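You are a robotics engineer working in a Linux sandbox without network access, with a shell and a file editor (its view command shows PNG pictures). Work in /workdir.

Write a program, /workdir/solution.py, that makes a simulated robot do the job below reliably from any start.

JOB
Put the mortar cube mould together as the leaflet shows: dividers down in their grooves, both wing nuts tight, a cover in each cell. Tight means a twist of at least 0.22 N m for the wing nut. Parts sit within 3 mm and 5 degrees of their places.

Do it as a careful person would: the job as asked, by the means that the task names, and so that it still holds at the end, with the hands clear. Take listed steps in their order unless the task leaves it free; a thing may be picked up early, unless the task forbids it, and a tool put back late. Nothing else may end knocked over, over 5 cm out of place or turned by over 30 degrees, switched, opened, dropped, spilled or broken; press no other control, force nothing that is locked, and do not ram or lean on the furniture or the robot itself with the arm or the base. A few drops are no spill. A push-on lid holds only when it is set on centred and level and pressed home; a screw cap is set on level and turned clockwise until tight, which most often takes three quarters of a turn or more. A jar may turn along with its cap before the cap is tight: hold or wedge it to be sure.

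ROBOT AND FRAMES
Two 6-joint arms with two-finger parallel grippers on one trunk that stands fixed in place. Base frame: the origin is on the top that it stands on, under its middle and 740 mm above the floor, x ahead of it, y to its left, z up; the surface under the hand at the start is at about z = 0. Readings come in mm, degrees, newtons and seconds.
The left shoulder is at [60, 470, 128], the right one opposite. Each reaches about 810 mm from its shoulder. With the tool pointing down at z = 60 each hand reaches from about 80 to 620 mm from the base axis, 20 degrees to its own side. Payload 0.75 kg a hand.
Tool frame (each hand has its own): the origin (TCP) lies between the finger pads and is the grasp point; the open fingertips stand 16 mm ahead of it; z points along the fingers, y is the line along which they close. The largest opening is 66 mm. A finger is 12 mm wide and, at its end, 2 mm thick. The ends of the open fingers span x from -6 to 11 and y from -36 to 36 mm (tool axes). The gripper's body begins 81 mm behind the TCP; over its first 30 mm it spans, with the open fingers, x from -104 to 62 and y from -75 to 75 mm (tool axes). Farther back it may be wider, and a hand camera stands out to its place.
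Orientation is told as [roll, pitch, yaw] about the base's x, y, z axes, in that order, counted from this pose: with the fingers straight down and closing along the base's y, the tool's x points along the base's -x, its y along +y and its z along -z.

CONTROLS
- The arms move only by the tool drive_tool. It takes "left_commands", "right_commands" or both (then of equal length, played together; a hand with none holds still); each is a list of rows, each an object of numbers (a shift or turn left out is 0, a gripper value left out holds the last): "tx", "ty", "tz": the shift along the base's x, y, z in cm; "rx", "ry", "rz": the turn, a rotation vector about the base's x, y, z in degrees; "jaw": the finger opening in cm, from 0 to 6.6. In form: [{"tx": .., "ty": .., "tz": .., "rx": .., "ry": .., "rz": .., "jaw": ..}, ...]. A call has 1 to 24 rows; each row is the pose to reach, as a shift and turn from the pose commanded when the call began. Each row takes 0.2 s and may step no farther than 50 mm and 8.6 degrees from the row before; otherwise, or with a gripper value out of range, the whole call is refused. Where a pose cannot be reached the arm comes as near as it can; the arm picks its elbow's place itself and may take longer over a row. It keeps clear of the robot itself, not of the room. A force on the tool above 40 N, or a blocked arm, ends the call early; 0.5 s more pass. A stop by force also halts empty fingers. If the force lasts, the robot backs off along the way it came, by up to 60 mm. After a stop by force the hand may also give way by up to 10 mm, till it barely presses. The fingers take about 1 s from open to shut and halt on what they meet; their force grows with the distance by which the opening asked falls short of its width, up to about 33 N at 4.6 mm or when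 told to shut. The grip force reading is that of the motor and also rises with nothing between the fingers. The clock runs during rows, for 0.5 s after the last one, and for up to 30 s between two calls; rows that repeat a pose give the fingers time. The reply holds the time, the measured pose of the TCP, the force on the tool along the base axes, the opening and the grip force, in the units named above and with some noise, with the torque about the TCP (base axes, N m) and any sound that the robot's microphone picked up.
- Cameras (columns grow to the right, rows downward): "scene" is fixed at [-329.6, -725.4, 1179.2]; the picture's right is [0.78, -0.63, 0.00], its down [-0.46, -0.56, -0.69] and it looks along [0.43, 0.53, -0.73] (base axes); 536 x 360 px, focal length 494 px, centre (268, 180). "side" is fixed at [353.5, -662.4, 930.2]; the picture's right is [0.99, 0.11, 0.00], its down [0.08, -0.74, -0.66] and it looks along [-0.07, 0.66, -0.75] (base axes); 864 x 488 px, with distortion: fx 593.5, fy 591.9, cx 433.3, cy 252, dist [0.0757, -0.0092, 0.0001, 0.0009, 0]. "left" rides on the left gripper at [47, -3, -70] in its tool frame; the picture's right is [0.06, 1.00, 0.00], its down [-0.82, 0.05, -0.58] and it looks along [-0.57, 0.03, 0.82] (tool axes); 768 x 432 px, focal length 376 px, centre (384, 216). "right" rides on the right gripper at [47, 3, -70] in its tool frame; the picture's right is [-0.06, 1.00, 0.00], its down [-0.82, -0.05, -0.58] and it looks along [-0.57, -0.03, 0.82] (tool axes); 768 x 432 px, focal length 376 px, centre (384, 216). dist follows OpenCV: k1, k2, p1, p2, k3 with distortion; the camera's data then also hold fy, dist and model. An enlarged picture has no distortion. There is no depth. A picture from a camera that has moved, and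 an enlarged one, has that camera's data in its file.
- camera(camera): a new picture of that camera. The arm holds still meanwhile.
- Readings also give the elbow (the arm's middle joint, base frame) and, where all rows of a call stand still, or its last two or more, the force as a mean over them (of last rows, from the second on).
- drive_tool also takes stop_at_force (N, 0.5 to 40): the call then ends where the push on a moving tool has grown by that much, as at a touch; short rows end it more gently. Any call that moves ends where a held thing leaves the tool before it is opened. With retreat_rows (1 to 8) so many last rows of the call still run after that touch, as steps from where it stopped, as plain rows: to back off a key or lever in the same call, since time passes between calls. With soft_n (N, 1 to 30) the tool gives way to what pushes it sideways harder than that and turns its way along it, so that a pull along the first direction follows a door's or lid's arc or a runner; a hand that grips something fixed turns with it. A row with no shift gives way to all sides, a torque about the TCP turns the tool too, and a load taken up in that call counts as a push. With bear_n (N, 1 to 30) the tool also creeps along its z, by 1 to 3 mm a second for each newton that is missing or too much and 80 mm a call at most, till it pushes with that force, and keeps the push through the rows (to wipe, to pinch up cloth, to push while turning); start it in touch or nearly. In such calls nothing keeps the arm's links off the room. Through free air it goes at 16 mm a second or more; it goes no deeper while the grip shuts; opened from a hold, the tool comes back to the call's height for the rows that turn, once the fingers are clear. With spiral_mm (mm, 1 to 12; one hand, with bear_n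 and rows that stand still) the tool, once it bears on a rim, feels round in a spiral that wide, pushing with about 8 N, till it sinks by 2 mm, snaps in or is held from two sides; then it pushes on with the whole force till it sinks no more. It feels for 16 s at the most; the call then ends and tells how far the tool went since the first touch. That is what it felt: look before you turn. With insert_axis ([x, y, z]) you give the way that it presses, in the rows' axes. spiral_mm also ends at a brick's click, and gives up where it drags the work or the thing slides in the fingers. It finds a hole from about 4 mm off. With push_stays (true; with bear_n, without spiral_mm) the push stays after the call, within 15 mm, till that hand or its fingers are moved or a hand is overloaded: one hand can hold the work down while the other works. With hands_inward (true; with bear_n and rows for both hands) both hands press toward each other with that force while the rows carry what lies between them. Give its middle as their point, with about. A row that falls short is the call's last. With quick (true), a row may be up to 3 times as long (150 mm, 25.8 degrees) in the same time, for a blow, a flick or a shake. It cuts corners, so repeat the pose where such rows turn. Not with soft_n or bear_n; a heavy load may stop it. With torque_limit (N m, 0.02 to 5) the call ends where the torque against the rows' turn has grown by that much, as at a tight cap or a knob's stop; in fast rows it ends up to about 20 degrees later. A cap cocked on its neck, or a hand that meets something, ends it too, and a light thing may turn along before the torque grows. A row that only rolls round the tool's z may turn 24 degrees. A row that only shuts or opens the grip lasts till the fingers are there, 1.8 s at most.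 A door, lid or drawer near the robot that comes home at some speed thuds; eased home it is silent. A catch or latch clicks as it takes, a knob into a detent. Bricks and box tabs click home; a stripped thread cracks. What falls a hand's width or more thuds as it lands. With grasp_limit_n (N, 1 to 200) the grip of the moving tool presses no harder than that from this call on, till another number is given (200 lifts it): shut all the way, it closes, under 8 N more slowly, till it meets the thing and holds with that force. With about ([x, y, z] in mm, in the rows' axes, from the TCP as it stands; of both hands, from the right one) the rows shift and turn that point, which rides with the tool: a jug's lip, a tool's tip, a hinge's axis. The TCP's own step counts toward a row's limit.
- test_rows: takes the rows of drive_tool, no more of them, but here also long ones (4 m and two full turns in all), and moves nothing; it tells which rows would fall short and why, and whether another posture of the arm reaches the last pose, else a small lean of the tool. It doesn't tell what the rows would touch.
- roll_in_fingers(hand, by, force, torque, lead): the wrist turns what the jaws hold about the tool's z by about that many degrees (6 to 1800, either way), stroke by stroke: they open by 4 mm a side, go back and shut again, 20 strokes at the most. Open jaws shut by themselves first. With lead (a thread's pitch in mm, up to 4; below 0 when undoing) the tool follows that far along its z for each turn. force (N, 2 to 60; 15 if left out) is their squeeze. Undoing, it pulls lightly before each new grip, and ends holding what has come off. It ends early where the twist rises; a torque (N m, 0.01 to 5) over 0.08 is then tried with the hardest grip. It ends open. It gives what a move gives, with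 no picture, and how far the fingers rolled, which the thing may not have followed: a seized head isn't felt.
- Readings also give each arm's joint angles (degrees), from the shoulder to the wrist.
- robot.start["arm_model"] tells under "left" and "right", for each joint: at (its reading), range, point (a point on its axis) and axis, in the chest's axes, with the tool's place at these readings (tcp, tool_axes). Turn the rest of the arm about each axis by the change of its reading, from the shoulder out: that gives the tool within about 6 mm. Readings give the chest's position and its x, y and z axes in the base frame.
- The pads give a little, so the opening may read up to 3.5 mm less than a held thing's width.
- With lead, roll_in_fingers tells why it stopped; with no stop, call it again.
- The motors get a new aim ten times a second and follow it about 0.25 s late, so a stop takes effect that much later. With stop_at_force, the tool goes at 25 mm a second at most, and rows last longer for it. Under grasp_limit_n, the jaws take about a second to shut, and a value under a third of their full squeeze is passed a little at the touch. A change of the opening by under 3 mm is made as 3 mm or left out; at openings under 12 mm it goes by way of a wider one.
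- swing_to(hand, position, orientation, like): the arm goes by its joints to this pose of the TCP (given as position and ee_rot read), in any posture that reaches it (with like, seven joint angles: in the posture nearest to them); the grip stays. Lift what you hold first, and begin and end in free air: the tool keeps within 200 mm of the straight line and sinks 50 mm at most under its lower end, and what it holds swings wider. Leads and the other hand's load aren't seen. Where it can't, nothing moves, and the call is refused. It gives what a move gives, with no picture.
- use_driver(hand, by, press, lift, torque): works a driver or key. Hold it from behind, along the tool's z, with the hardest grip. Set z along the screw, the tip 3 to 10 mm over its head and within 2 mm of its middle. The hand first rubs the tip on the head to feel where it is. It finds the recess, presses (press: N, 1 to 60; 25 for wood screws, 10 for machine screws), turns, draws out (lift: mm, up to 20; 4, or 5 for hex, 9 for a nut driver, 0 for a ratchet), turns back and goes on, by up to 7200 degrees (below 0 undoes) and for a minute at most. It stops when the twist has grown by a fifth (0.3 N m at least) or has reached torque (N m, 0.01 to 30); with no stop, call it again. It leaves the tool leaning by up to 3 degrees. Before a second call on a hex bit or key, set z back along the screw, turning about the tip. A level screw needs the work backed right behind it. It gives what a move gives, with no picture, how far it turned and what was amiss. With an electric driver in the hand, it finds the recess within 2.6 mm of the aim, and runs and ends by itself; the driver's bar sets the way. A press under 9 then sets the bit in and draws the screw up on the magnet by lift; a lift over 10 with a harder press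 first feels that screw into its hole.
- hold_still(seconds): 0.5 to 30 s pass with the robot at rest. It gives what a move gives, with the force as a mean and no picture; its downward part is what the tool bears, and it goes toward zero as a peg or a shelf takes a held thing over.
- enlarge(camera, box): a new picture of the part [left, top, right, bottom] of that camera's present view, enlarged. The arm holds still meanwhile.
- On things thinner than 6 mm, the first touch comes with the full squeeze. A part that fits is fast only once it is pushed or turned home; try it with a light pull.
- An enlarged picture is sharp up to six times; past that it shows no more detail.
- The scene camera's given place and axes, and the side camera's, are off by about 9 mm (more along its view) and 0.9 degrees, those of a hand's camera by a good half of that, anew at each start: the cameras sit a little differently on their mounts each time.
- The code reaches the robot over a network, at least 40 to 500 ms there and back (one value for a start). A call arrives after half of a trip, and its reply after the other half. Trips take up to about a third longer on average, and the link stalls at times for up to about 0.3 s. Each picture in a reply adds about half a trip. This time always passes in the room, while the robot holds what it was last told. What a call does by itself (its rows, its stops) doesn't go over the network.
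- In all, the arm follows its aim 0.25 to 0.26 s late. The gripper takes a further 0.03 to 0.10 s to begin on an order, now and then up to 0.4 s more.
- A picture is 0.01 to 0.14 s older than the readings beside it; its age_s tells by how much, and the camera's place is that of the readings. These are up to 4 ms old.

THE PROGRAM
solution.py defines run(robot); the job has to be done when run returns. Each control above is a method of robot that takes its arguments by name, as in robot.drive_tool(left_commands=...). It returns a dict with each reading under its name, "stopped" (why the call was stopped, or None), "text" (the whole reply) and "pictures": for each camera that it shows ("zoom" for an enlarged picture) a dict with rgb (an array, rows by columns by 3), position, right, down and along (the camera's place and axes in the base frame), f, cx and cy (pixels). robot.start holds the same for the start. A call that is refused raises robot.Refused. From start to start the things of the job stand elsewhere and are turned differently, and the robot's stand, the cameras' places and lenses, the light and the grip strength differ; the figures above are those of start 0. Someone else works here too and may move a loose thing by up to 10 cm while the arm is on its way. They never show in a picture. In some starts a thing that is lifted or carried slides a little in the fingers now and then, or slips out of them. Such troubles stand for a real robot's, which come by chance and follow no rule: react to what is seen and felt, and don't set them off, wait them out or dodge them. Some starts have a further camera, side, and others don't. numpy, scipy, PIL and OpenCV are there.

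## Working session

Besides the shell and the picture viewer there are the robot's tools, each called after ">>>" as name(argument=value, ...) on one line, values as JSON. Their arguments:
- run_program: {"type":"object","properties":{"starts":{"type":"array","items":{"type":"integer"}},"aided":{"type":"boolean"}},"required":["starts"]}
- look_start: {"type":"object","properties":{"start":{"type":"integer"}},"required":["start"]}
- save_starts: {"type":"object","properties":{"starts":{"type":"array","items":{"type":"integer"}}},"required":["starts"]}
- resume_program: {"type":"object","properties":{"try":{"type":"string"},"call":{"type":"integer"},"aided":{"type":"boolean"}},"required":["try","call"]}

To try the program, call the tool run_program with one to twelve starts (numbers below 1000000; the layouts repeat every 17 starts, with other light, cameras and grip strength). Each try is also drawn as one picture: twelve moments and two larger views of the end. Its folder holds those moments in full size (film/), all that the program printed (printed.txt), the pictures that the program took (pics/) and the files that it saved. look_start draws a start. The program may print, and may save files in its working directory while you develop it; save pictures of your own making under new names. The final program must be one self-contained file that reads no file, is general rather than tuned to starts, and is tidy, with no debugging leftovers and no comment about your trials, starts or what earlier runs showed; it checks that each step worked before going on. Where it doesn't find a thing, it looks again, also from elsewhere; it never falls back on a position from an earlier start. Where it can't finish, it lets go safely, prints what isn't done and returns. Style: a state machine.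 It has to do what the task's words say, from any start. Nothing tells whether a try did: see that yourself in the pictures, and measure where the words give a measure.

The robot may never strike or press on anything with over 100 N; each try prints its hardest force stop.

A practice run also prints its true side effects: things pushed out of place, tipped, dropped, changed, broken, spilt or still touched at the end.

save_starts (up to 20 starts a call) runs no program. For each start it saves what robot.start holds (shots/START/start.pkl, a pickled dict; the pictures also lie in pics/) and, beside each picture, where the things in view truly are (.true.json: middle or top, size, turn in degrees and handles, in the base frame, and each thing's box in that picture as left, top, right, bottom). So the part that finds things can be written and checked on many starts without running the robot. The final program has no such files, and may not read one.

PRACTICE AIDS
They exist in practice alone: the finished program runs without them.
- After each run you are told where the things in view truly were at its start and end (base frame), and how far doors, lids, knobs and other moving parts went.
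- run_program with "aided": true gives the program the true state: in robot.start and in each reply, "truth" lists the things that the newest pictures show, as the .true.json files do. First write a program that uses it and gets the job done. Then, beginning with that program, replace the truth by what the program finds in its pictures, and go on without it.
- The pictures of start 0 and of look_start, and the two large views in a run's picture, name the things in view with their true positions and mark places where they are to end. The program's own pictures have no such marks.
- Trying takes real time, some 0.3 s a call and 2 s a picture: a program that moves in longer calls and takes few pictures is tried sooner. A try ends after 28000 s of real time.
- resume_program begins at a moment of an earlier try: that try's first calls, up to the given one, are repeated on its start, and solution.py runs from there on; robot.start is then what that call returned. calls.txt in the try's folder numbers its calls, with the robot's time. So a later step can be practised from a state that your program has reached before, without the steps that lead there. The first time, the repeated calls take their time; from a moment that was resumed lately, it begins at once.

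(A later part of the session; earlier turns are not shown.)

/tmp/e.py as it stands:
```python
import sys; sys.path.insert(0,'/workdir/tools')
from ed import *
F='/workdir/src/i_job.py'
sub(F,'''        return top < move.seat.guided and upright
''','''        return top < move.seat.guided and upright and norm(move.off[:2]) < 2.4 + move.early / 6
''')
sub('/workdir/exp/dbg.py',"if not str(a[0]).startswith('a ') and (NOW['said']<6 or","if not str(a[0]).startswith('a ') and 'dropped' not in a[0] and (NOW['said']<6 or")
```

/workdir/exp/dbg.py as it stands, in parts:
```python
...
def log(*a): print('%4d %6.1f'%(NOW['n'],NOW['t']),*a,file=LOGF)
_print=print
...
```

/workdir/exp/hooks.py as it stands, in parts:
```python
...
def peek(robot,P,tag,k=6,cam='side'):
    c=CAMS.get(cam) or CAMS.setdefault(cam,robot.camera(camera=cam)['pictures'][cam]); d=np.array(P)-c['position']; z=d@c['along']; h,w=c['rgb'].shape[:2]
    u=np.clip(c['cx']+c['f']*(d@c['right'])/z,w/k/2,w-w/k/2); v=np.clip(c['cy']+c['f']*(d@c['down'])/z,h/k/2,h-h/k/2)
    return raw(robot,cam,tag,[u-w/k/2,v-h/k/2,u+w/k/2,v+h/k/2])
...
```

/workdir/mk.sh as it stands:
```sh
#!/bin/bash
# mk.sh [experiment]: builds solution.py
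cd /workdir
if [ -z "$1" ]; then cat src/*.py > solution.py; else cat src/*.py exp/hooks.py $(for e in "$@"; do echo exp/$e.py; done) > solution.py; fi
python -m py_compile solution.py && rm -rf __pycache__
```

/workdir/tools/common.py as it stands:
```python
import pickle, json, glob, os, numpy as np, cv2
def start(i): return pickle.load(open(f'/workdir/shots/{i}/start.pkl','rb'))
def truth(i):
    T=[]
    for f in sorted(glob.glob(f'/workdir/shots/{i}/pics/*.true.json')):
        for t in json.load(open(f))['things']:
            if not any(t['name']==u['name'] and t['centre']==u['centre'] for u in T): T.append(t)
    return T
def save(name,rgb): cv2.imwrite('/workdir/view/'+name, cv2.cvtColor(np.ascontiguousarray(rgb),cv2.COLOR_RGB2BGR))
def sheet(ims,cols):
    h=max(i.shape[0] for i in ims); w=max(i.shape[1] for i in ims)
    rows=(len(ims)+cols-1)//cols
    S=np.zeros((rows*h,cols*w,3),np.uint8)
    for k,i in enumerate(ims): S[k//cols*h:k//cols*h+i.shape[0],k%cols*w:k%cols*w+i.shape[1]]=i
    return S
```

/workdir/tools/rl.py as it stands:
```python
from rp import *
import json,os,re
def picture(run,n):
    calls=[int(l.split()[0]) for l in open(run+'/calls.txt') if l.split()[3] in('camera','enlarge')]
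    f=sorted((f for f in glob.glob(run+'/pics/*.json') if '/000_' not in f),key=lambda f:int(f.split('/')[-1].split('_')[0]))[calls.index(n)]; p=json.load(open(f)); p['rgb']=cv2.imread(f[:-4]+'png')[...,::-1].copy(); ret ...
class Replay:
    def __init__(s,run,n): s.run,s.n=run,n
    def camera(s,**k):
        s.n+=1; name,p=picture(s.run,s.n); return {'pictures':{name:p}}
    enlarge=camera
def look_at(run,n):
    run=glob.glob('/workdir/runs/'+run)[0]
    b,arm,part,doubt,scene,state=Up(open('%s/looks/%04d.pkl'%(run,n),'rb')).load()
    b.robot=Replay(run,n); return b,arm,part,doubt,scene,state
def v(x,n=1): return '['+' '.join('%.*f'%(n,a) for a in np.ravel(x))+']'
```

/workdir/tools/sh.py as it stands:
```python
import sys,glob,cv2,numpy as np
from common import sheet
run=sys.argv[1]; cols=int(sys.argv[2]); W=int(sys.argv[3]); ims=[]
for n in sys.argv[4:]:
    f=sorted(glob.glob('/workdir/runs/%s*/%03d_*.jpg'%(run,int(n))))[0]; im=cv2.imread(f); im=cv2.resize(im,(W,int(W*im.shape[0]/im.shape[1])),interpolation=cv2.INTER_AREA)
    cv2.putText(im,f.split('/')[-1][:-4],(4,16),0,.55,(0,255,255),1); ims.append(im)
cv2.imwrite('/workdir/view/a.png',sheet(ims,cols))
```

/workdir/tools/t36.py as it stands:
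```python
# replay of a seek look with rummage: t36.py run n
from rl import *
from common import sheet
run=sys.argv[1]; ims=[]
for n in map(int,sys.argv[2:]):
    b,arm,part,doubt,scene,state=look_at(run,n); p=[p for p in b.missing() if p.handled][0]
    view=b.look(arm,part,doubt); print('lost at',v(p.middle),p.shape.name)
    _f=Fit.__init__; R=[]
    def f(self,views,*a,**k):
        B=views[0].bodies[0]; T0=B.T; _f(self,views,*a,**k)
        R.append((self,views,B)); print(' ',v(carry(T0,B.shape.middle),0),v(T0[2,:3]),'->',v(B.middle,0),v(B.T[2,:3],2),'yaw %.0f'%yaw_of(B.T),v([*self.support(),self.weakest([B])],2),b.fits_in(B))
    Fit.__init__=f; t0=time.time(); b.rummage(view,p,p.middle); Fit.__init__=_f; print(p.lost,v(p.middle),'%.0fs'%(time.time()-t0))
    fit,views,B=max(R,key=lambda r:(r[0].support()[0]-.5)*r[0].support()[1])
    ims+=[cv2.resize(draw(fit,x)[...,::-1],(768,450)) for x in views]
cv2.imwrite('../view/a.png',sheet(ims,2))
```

```bash
cd /workdir; cat > tools/lg.sh <<'EOF'
#!/bin/bash
# lg.sh run pattern lines: the log from the first match on, without small talk
awk -v p="$2" '$0~p{f=1} f' /workdir/runs/$1*/log.txt | grep -v "takes\|  slide\|route from\|RECOVER\|  roll\|   from " | sed 's/  */ /g; s/hand \[[^]]*\] //' | cut -c1-${4:-140} | head -$3
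EOF
chmod +x tools/lg.sh; tools/lg.sh 051_start175 "DROP collar" 12; echo; tools/lg.sh 051_start177 "DROP collar" 24
```

```text
 461 820.1 DROP collar [328 -54 214]
 462 821.5 text ['heard: thud']
 464 824.1 ** carry: dropped
 467 828.1 SEEK
 470 831.3 look#151 x1 r sup [0.57 4449.39] 0.6s
 471 831.3 rummage collar [329 -54 10] [419 -65 10] up [-0.00 0.00 -1.00] yaw -159 free True 28s 
 471 831.3 ** choose: no way is found to take a collar to its place
 473 864.8 SEEK
 476 867.8 look#152 x1 r sup [0.90 2905.37] 0.5s
 476 867.8 BACK collar [418 -65 19] [0.94 1717.38]
 476 867.8 ** choose: no way is found to take a collar to its place
 478 872.8 SEEK

 389 720.6 DROP collar [284 -18 265]
 390 721.8 text ['heard: thud']
 392 724.3 ** carry: dropped
 395 728.4 SEEK
 400 739.2 look#124 x1 r sup [0.67 5334.90] 0.7s
 400 739.2 LOST spacer [232 -20 0] [0.16 153.23]
 401 739.2 rummage collar [284 -17 10] none 27s 
 401 739.2 discover 1.1s [] missing ['collar', 'spacer'] 
 407 785.5 look#125 x1 l sup [0.70 3501.60] 0.7s
 408 785.5 rummage collar [284 -17 10] none 79s 
 408 785.5 discover 1.0s [('spacer', '[193 -22 0]')] missing ['collar'] 
 415 843.2 look#126 x1 r sup [0.74 3179.66] 0.6s
 415 843.2 LOST wing nut [169 16 9] [0.19 94.22]
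 416 843.2 rummage collar [284 -17 10] [205 -13 11] up [-0.00 0.00 -1.00] yaw 92 free True 28s 
 416 843.2 discover 0.7s [] missing ['wing nut'] 
 430 889.0 discover 1.0s [('wing nut', '[155 17 9]')] missing [] [522 82]
 430 889.0 ** choose: no way is found to take a collar to its place
 432 899.0 SEEK
 437 910.9 look#128 x1 r sup [0.89 5420.75] 0.7s
 437 910.9 BACK collar [204 -14 22] [0.93 1711.94]
 437 910.9 ** choose: no way is found to take a collar to its place
 439 916.2 SEEK
 442 918.3 look#129 x1 r sup [0.88 5504.65] 0.8s
 442 918.3 BACK collar [204 -14 22] [0.93 1708.36]
```

```bash
cd /workdir; tools/lg.sh 051_start173 "DROP wall" 42 170
```

```text
 96 183.2 DROP wall [319 236 277]
 97 184.6 text ['heard: thud']
 99 187.4 ** carry: dropped
 102 191.4 SEEK
 105 194.6 look#17 x1 l sup [0.60 3784.59] 0.5s
 106 194.6 rummage wall [319 236 25] [311 209 22] up [0.00 -1.00 -0.05] yaw -172 free True 154s 
 109 232.8 plan wall right at [465 -211 0] -> seat [290 47 14] tilt 10/10 q3 84/60 cost 1.3 early 0 0.1s
 109 232.8 REACH
 113 243.6 look#18 x2 r sup [0.87 601.05] 0.4s | wall [-0.3 -0.1 0.0 0.0 0.0 -0.2] sup [0.96 339.88 0.91] gap 29.6 
 113 243.6 GRASP
 122 260.2 CARRY
 124 260.2 look#20 x1 r sup [0.92 881.99] 0.5s | wall [-0.4 0.1 -0.9 -0.5 -0.2 -0.3] sup [0.92 624.71 0.90] gap 13.7 
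 125 260.2 plan wall right at [465 -211 27] -> seat [290 47 14] tilt 10/10 q3 82/60 cost 1.1 early 0 0.0s
 129 268.8 look#22 x1 r sup [0.84 2695.19] 0.8s | wall [-0.9 -0.3 1.2 0.2 -1.6 -0.3] sup [0.90 194.31 0.87] gap 13.7 
 129 268.8 INSERT
 133 272.8 look#24 x1 r sup [0.84 2803.64] 0.7s | wall [-0.1 -0.2 0.0 -0.1 -0.2 -0.4] sup [0.86 197.44 0.83] gap 13.7 
 135 276.6 entry [0.4 -0.4 17.2 0.1 -0.2 0.0]
 138 278.8 look#26 x1 r sup [0.85 2724.83] 0.7s | wall [-2.2 -0.2 1.8 -0.2 -1.1 -0.0] sup [0.88 204.90 0.83] gap 13.7 
 141 282.7 look#28 x1 r sup [0.85 2753.41] 0.6s | wall [0.6 -0.3 -0.6 0.0 -0.0 0.2] sup [0.89 201.50 0.84] gap 13.7 
 141 282.7 lower False [3.6 -3.0 11.3 0.0 -1.2 -0.8] F [-1.6 -4.9 13.8]
 144 285.9 look#30 x1 r sup [0.86 2841.54] 0.6s | wall [0.3 -0.3 -0.3 -0.1 -0.3 0.2] sup [0.90 200.24 0.84] gap 13.7 
 148 290.5 look#32 x1 r sup [0.85 2849.03] 0.6s | wall [0.1 -0.2 -0.1 -0.4 0.0 0.0] sup [0.91 198.82 0.84] gap 13.7 
 154 297.2 look#34 x1 r sup [0.86 2819.98] 0.8s | wall [0.1 -0.1 -0.1 -0.5 -0.1 -0.1] sup [0.90 199.39 0.83] gap 13.7 
 156 301.4 entry [-0.4 -0.1 14.2 -0.1 -0.0 0.2]
 159 303.4 look#36 x1 r sup [0.86 2713.35] 0.8s | wall [-0.9 -0.2 0.9 -0.4 0.3 -0.0] sup [0.89 201.80 0.86] gap 13.7 
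 162 307.4 look#38 x1 r sup [0.87 2704.87] 0.8s | wall [0.5 -0.3 -0.6 0.2 -0.2 0.1] sup [0.91 201.02 0.87] gap 13.7 
 162 307.4 lower False [4.6 -1.2 11.5 0.1 -0.9 -0.2] F [7.5 10.9 17.2]
 165 310.8 look#40 x1 r sup [0.86 2758.46] 0.8s | wall [0.1 -0.4 -0.1 0.3 -0.0 0.2] sup [0.90 201.22 0.82] gap 13.7 
 169 315.5 look#42 x1 r sup [0.87 2830.77] 0.7s | wall [0.0 -0.2 -0.0 -0.3 -0.0 0.0] sup [0.91 200.27 0.87] gap 13.7 
 175 321.9 look#44 x1 r sup [0.86 2872.48] 0.8s | wall [1.6 -0.1 -1.0 -0.4 -2.5 -0.4] sup [0.89 197.03 0.88] gap 13.7 
 177 326.1 entry [0.9 0.1 18.2 -0.1 -0.3 0.1]
 180 328.3 look#46 x1 r sup [0.86 2760.23] 0.8s | wall [0.7 -0.5 1.5 0.8 0.4 0.5] sup [0.89 216.73 0.79] gap 13.7 
 180 328.3 lower False [2.9 -0.1 11.8 1.7 -0.7 -0.7] F [-1.5 -2.4 7.0]
 183 331.4 look#48 x1 r sup [0.86 2805.82] 0.7s | wall [-1.4 -0.4 -1.3 0.2 2.0 0.3] sup [0.92 216.60 0.77] gap 13.7 
 187 336.2 look#50 x1 r sup [0.86 2885.27] 0.8s | wall [-0.1 -0.3 0.1 -0.1 0.1 0.2] sup [0.93 196.67 0.83] gap 13.7 
 189 340.2 entry [-0.6 -0.5 16.4 -0.1 0.1 -0.1]
 192 342.4 look#52 x1 r sup [0.87 2728.93] 0.7s | wall [-1.3 -0.4 1.2 0.2 0.1 0.0] sup [0.91 199.84 0.84] gap 13.7 
 195 346.3 look#54 x1 r sup [0.86 2685.94] 0.7s | wall [1.7 -0.0 -1.5 -0.8 2.6 -0.2] sup [0.86 202.00 0.82] gap 13.7 
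 195 346.3 lower False [2.5 -2.8 6.3 -1.0 -3.1 -0.1] F [-8.3 -19.4 4.3]
 198 349.4 look#56 x1 r sup [0.86 2678.94] 0.8s | wall [0.2 -0.0 -0.2 -0.6 0.4 -0.1] sup [0.85 197.33 0.85] gap 13.7 
 202 355.2 look#58 x1 r sup [0.85 2768.59] 0.8s | wall [-0.3 -0.4 0.1 0.4 -1.3 0.0] sup [0.84 197.44 0.81] gap 13.7 
 204 360.7 entry [0.8 0.9 16.1 -0.1 -0.4 -0.2]
```

```bash
cd /workdir/tools; python sh.py 051_start173 2 700 17 23 24 27
```

```text
(no output)
```

View /workdir/view/a.png

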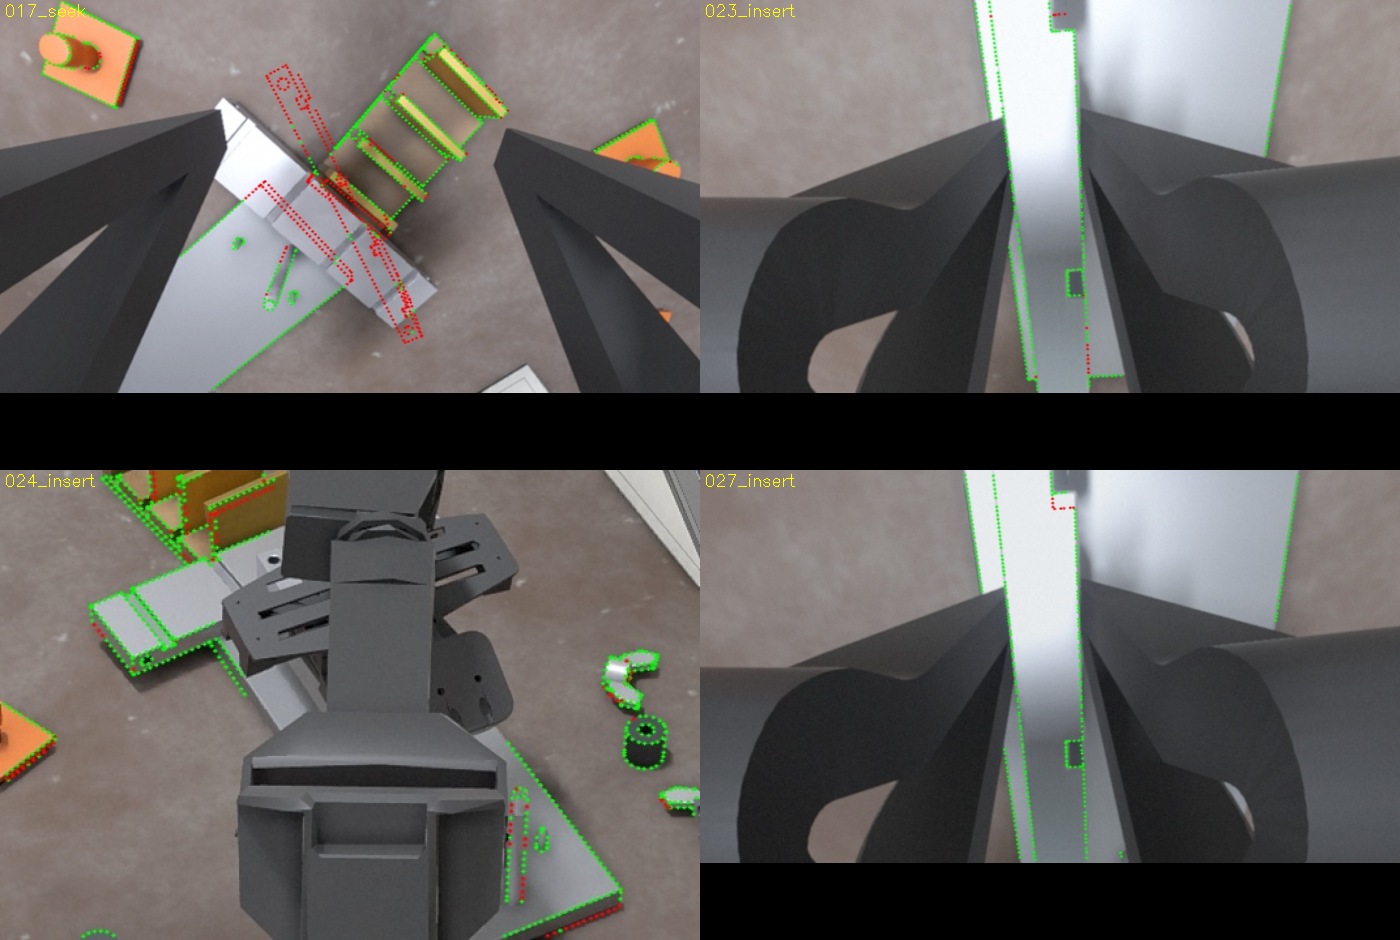

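```bash
cd /workdir; cat > exp/peek.py <<'EOF'
def run(robot):
    r=robot.camera(camera='scene')
    for t in r['truth']:
        if t['name'] in ('mould wall','mould plate'): _print({k:v for k,v in t.items() if k not in('box','handles')})
    if 'side' in robot.start['pictures'] or True:
        try:
            for P in ((289,-44,25),(284,154,25)): peek(robot,P,'p',6)
        except Exception as e: _print(e)
EOF
./mk.sh dbg peek; sed -n 134,137p runs/051_start173/calls.txt | cut -c1-80
```

```text
134 275.4 s drive_tool
135 276.6 s drive_tool
136 278.8 s drive_tool
137 279.0 s camera
```

>>> resume_program(try="051_start173", call=135, aided=true)

```text
start 173: the program ran to its end; ended at 278 s after 4 calls; force stops 0; side effects: mould wall1 is still touched; picture: runs/052_start173/film.png
truly, at the start (base frame, mm): mould plate middle [321.0, 56.0, 49.0], turned -87.0 degrees; mould wall middle [447.0, 219.0, 25.0], turned 100.0 degrees; mould wall middle [465.0, -202.0, 25.0], turned 105.0 degrees; divider middle [291.0, 356.0, 31.0], turned -79.0 degrees; divider middle [298.0, 321.0, 31.0], turned -79.0 degrees; divider middle [305.0, 286.0, 31.0], turned -79.0 degrees; divider middle [311.0, 250.0, 31.0], turned -79.0 degrees; filling collar middle [239.0, -283.0, 10.0], turned 12.0 degrees; spacer middle [116.0, -14.0, 10.0], turned -102.0 degrees; spacer middle [448.0, 9.0, 10.0], turned 2.0 degrees; cell cover middle [113.0, 163.0, 20.0], turned 116.0 degrees; cell cover middle [430.0, 436.0, 20.0], turned -6.0 degrees; cell cover middle [574.0, 367.0, 20.0], turned 48.0 degrees; wing nut middle [466.0, 61.0, 9.0], turned 47.0 degrees; wing nut middle [451.0, -51.0, 9.0], turned -85.0 degrees; pier brick middle [438.0, -409.0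, 17.0], turned 93.0 degrees
truly, at the end (base frame, mm): mould plate middle [321.0, 56.0, 49.0], turned -87.0 degrees; mould wall middle [308.0, 216.0, 22.0], turned -171.0 degrees; mould wall middle [290.0, 58.0, 56.0], turned 92.0 degrees; divider middle [291.0, 356.0, 31.0], turned -79.0 degrees; divider middle [298.0, 321.0, 31.0], turned -79.0 degrees; divider middle [305.0, 286.0, 31.0], turned -79.0 degrees; divider middle [311.0, 254.0, 31.0], turned -79.0 degrees; filling collar middle [239.0, -283.0, 10.0], turned 12.0 degrees; spacer middle [116.0, -14.0, 10.0], turned -102.0 degrees; spacer middle [448.0, 9.0, 10.0], turned 2.0 degrees; cell cover middle [113.0, 163.0, 20.0], turned 116.0 degrees; cell cover middle [430.0, 436.0, 20.0], turned -6.0 degrees; cell cover middle [574.0, 367.0, 20.0], turned 48.0 degrees; wing nut middle [466.0, 61.0, 9.0], turned 47.0 degrees; wing nut middle [451.0, -51.0, 9.0], turned -85.0 degrees; slotted block middle [301.0, 303.0, 8.0], turned -79.0 degrees
{'name': 'mould plate', 'centre': [321.0, 56.0, 49.0], 'size': [290.0, 110.0, 97.0], 'yaw': -87.0, 'tilt': 0, 'foot_top_z': [0.0, 97.0]}
{'name': 'mould wall', 'centre': [308.0, 216.0, 22.0], 'size': [216.0, 14.0, 50.0], 'yaw': -171.0, 'tilt': 93, 'foot_top_z': [14.0, 30.0]}
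{'name': 'mould wall', 'centre': [290.0, 57.0, 56.0], 'size': [216.0, 14.0, 50.0], 'yaw': 92.0, 'tilt': 2, 'foot_top_z': [28.0, 85.0]}
```

```bash
cd /workdir; for s in 050_start171 051_start172 051_start175 051_start178 051_start182; do echo "== $s"; tools/lg.sh $s "DROP wall" 300 130 | awk '/a wall is in place/{n++} n<2' | grep -E "DROP|rummage|discover|SPOT|\*\*|LOST" | grep -v dropped | head -12; done
```

```text
== 050_start171
 104 223.6 DROP wall [404 107 92]
 115 239.8 rummage wall [404 106 25] [373 105 21] up [-0.00 1.00 0.00] yaw -86 free True 24s 
 117 239.8 plan wall left at [398 107 21] -> SPOT [210 5 108] tilt 30/60 q3 62/68 cost 20.4 early 0 2.4s
 131 295.7 plan wall left at [401 107 50] -> SPOT [210 5 108] tilt 30/60 q3 61/68 cost 14.1 early 0 2.5s
 136 313.0 ** carry: the wall has slid in the fingers
 141 318.3 plan wall left at [211 3 166] -> SPOT [178 108 108] tilt 75/45 q3 62/86 cost 12.1 early 0 2.5s
 193 406.7 ** a wall is in place
 195 406.7 plan wall left at [177 108 108] -> SPOT [190 130 0] tilt 50/40 q3 135/87 cost 10.4 early 0 0.6s
 206 426.7 plan wall left at [178 106 138] -> SPOT [190 130 0] tilt 50/40 q3 132/87 cost 7.2 early 0 0.6s
== 051_start172
 103 190.5 DROP wall [293 45 111]
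 118 213.6 discover 3.1s [] missing ['wall'] 
 118 213.6 ** reach: the wall has moved
 124 223.0 discover 3.0s [] missing ['wall'] 
 124 223.0 ** reach: the wall has moved
 130 232.2 discover 129.3s [] missing ['wall'] 
 160 301.7 ** a wall is in place
 164 310.8 plan wall right at [463 -39 0] -> SPOT [190 10 0] tilt 20/20 q3 52/93 cost 8.4 early 0 0.5s
 180 343.0 plan wall right at [466 -37 33] -> SPOT [190 10 0] tilt 21/20 q3 49/93 cost 7.1 early 0 0.4s
 198 387.3 LOST wing nut [237 -54 8] [0.18 236.40]
 203 397.7 ** grasp: the left hand was stopped: stopped in row 9 (left hand): the held thing left the tool; the commanded pose is 
 212 419.6 discover 1.0s [('wing nut', '[227 -25 9]')] missing [] 
== 051_start175
 103 186.2 DROP wall [453 169 161]
 113 199.2 rummage wall [453 169 25] [485 163 7] up [0.00 1.00 0.00] yaw 75 free False 148s 
 148 282.4 ** a wall is in place
 150 282.4 plan wall left at [461 169 7] -> SPOT [230 45 108] tilt 30/60 q3 83/68 cost 22.5 early 0 2.3s
 162 305.4 plan wall left at [462 169 36] -> SPOT [230 45 108] tilt 30/60 q3 82/66 cost 14.2 early 0 3.0s
== 051_start178
 106 174.0 DROP wall [401 317 249]
 116 185.9 rummage wall [402 317 25] [436 320 7] up [0.00 -1.00 0.00] yaw -82 free False 155s 
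 159 276.4 ** a wall is in place
 161 276.4 plan wall left at [411 317 7] -> SPOT [475 90 108] tilt 40/50 q3 119/93 cost 20.4 early 0 2.7s
 176 314.6 plan wall left at [411 315 32] -> SPOT [475 90 108] tilt 40/50 q3 118/93 cost 12.7 early 0 3.2s
== 051_start182
 102 168.2 DROP wall [303 78 110]
 115 182.5 discover 3.1s [] missing ['wall'] 
 115 182.5 ** reach: the wall has moved
 121 190.8 discover 2.9s [] missing ['wall'] 
 156 247.3 ** a wall is in place
 159 258.9 plan wall right at [437 -83 0] -> SPOT [190 -10 0] tilt 10/10 q3 67/90 cost 6.9 early 0 1.1s
 174 290.8 plan wall right at [440 -81 25] -> SPOT [190 -10 0] tilt 10/11 q3 64/90 cost 6.3 early 0 1.0s
```

```bash
cd /workdir; tools/lg.sh 051_start172 "DROP wall" 22 150;  tools/lg.sh 051_start182 "DROP wall" 18 150
```

```text
 103 190.5 DROP wall [293 45 111]
 106 194.3 ** carry: dropped
 109 198.2 SEEK
 113 205.3 look#19 x1 l sup [0.83 4053.51] 0.5s
 113 205.3 BACK wall [302 43 0] [0.71 615.93]
 115 205.3 plan wall left at [302 43 0] -> seat [301 31 14] tilt 0/0 q3 79/75 cost 1.0 early 0 0.1s
 115 205.3 REACH
 118 213.6 look#20 x4 l sup [0.81 1476.26] 1.2s | wall [2.7 8.6 0.0 0.0 0.0 -0.0] sup [0.61 391.33 0.38] gap 30.0 
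 118 213.6 discover 3.1s [] missing ['wall'] 
 118 213.6 ** reach: the wall has moved
 122 220.8 plan wall left at [294 46 0] -> seat [301 31 14] tilt 0/0 q3 81/74 cost 1.0 early 0 0.0s
 122 220.8 REACH
 124 223.0 look#21 x4 l sup [0.80 1514.67] 1.0s | wall [10.9 -1.6 0.0 0.0 0.0 -0.0] sup [0.60 360.92 0.52] gap 30.0 
 124 223.0 discover 3.0s [] missing ['wall'] 
 124 223.0 ** reach: the wall has moved
 128 230.0 plan wall left at [296 57 0] -> seat [300 31 14] tilt 0/0 q3 84/75 cost 1.0 early 0 0.1s
 128 230.0 REACH
 130 232.2 look#22 x4 l sup [0.80 1375.34] 1.2s | wall [-1.6 -0.1 0.0 0.0 0.0 -0.1] sup [0.56 330.69 0.47] gap 30.0 
 130 232.2 discover 129.3s [] missing ['wall'] 
 130 232.2 GRASP
 137 275.2 CARRY
 139 275.2 look#24 x3 l sup [0.88 3297.48] 2.1s | wall [6.6 -0.2 13.3 0.6 -0.9 -0.4] sup [0.88 875.79 0.86] gap 13.5 
 102 168.2 DROP wall [303 78 110]
 105 171.7 ** carry: dropped
 108 175.1 SEEK
 111 178.4 look#19 x1 l sup [0.81 2747.30] 0.4s
 111 178.4 BACK wall [309 75 0] [0.68 646.41]
 113 178.4 plan wall left at [309 75 0] -> seat [311 63 14] tilt 0/0 q3 85/81 cost 1.0 early 0 0.1s
 113 178.4 REACH
 115 182.5 look#20 x4 l sup [0.84 906.64] 1.1s | wall [0.4 7.3 0.0 0.0 0.0 0.3] sup [0.69 317.31 0.40] gap 30.0 
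 115 182.5 discover 3.1s [] missing ['wall'] 
 115 182.5 ** reach: the wall has moved
 119 189.0 plan wall left at [302 75 0] -> seat [312 63 14] tilt 0/0 q3 86/80 cost 1.0 early 0 0.1s
 119 189.0 REACH
 121 190.8 look#21 x4 l sup [0.84 872.79] 0.9s | wall [0.2 -1.0 0.0 0.0 0.0 0.0] sup [0.66 314.30 0.41] gap 30.0 
 121 190.8 discover 2.9s [] missing ['wall'] 
 121 190.8 GRASP
 127 204.8 CARRY
 129 204.8 look#23 x2 l sup [0.84 4580.52] 1.4s | wall [2.7 -0.0 -13.2 -0.4 -0.2 0.1] sup [0.85 604.99 0.80] gap 13.7 
 130 204.8 plan wall left at [303 75 41] -> seat [312 63 14] tilt 1/0 q3 84/81 cost 0.5 early 0 0.0s
```

```bash
cd /workdir; tools/lg.sh 051_start181 "DROP spacer" 200 130 | grep -E "DROP|rummage|discover|SPOT|\*\*|LOST|BACK" | grep -v dropped | head -16; echo;  tools/lg.sh 051_start182 "DROP cover" 400 130 | grep -E "DROP|rummage|discover|SPOT|\*\*|LOST|BACK" | grep -v dropped | head -24; echo; tools/lg.sh 051_start170 "DROP spacer" 70 150 | grep -E "DROP|rummage|discover|SPOT|\*\*|LOST|BACK|spacer \[" | grep -v dropped | head -16
```

```text
 537 1052.6 DROP spacer [314 272 160]
 547 1065.0 rummage spacer [314 272 10] none 2s 
 547 1065.0 discover 0.4s [] missing ['spacer'] 
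 551 1073.8 rummage spacer [314 272 10] none 2s 
 551 1073.8 discover 0.5s [] missing ['spacer'] 
 556 1086.8 rummage spacer [314 272 10] none 2s 
 556 1086.8 discover 0.5s [('spacer', '[170 376 11]')] missing [] 
 593 1148.3 ** a spacer is in place
 603 1148.3 plan spacer left at [163 375 11] -> SPOT [245 -121 11] tilt 36/20 q3 140/51 cost 18.6 early 0 45.9s
 605 1188.1 ** reach: the spacer has moved
 637 1191.8 ** choose: no way is found to take a spacer to its place
 643 1245.1 BACK spacer [156 375 11] [0.89 144.61]
 673 1245.1 ** choose: no way is found to take a spacer to its place
 678 1292.5 BACK spacer [156 375 11] [0.91 147.76]
 708 1292.5 ** choose: no way is found to take a spacer to its place
 713 1339.7 BACK spacer [156 375 11] [0.91 147.91]

1090 2416.7 DROP cover [333 77 155]
1100 2430.9 rummage cover [333 77 20] none 10s 
1100 2430.9 discover 1.4s [] missing ['cover'] 
1104 2464.6 rummage cover [333 77 20] none 10s 
1104 2464.6 discover 1.3s [] missing ['cover'] 
1111 2509.0 rummage cover [333 77 20] none 10s 
1111 2509.0 discover 1.7s [] missing ['cover'] 
1124 2545.0 discover 1.8s [] missing ['cover'] [540 86]
1129 2565.3 discover 1.5s [] missing ['cover'] 
1132 2574.0 discover 1.3s [] missing ['cover'] 
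1138 2593.1 discover 1.5s [] missing ['cover'] 
1141 2602.5 discover 1.4s [] missing ['cover'] 
1144 2610.3 discover 1.5s [] missing ['cover'] 
1147 2616.9 discover 1.6s [] missing ['cover'] 
1153 2638.2 discover 1.1s [] missing ['cover'] 
1156 2644.3 discover 1.2s [] missing ['cover'] 
1159 2652.3 discover 1.4s [] missing ['cover'] 
1165 2675.6 discover 1.4s [] missing ['cover'] 
1173 2708.4 discover 1.4s [] missing ['cover'] 
1181 2739.1 discover 1.5s [] missing ['cover'] 
1184 2748.7 discover 1.6s [] missing ['cover'] 
1187 2756.0 discover 1.4s [] missing ['cover'] 
1193 2777.4 discover 1.3s [] missing ['cover'] 
1201 2802.8 discover 1.7s [] missing ['cover'] 

 457 811.7 DROP spacer [245 -12 147]
 470 837.4 rummage spacer [245 -12 10] [211 -16 16] up [-0.01 0.97 -0.24] yaw -44 free True 48s 
 475 877.6 look#154 x1 r sup [0.89 270.55] 0.3s | spacer [-0.9 -0.2 0.0 0.0 0.0 -0.0] sup [0.90 136.19 0.87] gap 37.5 
 485 892.5 look#155 x1 r sup [0.92 143.98] 0.3s | spacer [-0.5 -0.0 -0.1 0.0 0.2 0.0] sup [0.92 117.06 0.90] gap 20.7 
 491 904.2 look#157 x1 r sup [0.86 1500.65] 0.6s | spacer [0.0 -0.0 -0.1 -0.0 -0.1 0.0] sup [0.91 117.01 0.89] gap 20.7 
 495 909.2 look#159 x1 r sup [0.87 1421.37] 0.6s | spacer [0.0 -0.0 -0.0 -0.0 -0.0 0.0] sup [0.93 116.90 0.92] gap 20.7 
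 501 916.3 look#161 x1 r sup [0.88 1364.28] 0.6s | spacer [0.0 -0.0 -0.0 0.0 0.1 0.0] sup [0.91 116.93 0.89] gap 20.7 
 506 922.4 look#163 x1 r sup [0.89 1337.49] 0.7s | spacer [-0.0 -0.0 0.1 0.1 0.0 0.0] sup [0.93 117.01 0.91] gap 20.7 
 509 926.7 look#165 x1 r sup [0.91 1124.29] 0.7s | spacer [0.0 -0.1 -0.0 0.1 0.2 0.0] sup [0.88 111.87 0.86] gap 20.7 
 512 930.7 look#167 x1 r sup [0.76 1069.29] 0.7s | spacer [-0.2 -0.1 0.3 0.4 -0.4 -0.0] sup [0.87 81.21 0.82] gap 20.7 
 517 938.6 look#169 x1 r sup [0.84 1678.13] 0.7s | spacer [0.7 -0.1 -0.7 0.1 0.7 -0.0] sup [0.90 102.92 0.89] gap 37.6 
 517 938.6 ** a spacer is in place
 519 938.6 plan spacer right at [218 -9 18] -> SPOT [275 -159 11] tilt 4/10 q3 81/110 cost 10.9 early 0 39.0s
 525 985.4 look#171 x2 r sup [0.89 1107.25] 0.9s | spacer [-7.3 -9.2 -4.8 10.5 0.5 -0.1] sup [0.88 83.83 0.86] gap 37.6 
 525 985.4 ** reach: the spacer has moved
 529 989.8 plan spacer right at [217 0 12] -> SPOT [275 -159 11] tilt 4/20 q3 81/112 cost 11.6 early 0 40.6s
```

```bash
cd /workdir/tools; ls ../runs/051_start182/looks | awk -F. '$1>1090 && $1<1112 && $2=="pkl"' | tr '\n' ' '; sed -i 's/b.rummage(view,p,p.middle)/b.rummage(view,p,(p.falls+[p.middle])[0])/' t36.py; OMP_NUM_THREADS=1 python t36.py 051_start182 1098 1102 | cut -c1-130 | awk 'NR<7 || /lost at/||/^True/||/^False/ {print; n=0; next} {if(++n<4)print}'
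```

```text
1098.pkl 1102.pkl 1109.pkl lost at [332.9 76.6 20.0] cover
  [365 45 42] [0.7 0.7 0.0] -> [374 42 38] [0.70 0.70 -0.18] yaw 69 [0.47 644.25 0.43] False
  [355 15 25] [-0.0 0.9 -0.4] -> [342 25 41] [0.02 0.97 -0.23] yaw -1 [0.54 519.13 0.33] False
  [379 47 25] [0.0 0.9 -0.4] -> [373 58 40] [-0.19 0.94 -0.26] yaw 85 [0.59 607.56 0.46] False
  [361 43 44] [0.7 0.7 0.4] -> [342 49 57] [0.68 0.60 0.43] yaw 114 [0.43 504.24 0.30] False
  [347 51 42] [0.4 0.9 0.4] -> [347 51 46] [0.29 0.89 0.35] yaw -97 [0.49 553.28 0.42] False
  [375 43 32] [0.9 0.4 -0.4] -> [364 53 44] [0.81 0.28 -0.52] yaw 15 [0.59 650.76 0.48] False
  [347 83 66] [0.0 0.9 -0.4] -> [345 84 71] [0.04 0.92 -0.38] yaw 96 [0.47 881.72 0.35] False
  [355 53 34] [-0.0 0.9 0.4] -> [353 56 36] [0.02 0.80 0.61] yaw -86 [0.52 219.65 0.45] False
True [332.9 76.6 20.0] 8s
lost at [332.9 76.6 20.0] cover
  [377 65 25] [0.0 0.9 -0.4] -> [354 55 64] [0.05 1.00 -0.08] yaw 32 [0.51 534.49 0.41] False
  [387 45 34] [0.0 0.9 0.4] -> [396 47 16] [-0.03 0.97 0.24] yaw 32 [0.41 190.87 0.34] False
  [389 49 42] [0.9 0.4 0.4] -> [394 52 29] [0.85 0.42 0.32] yaw 74 [0.47 275.22 0.20] False
True [332.9 76.6 20.0] 9s
```

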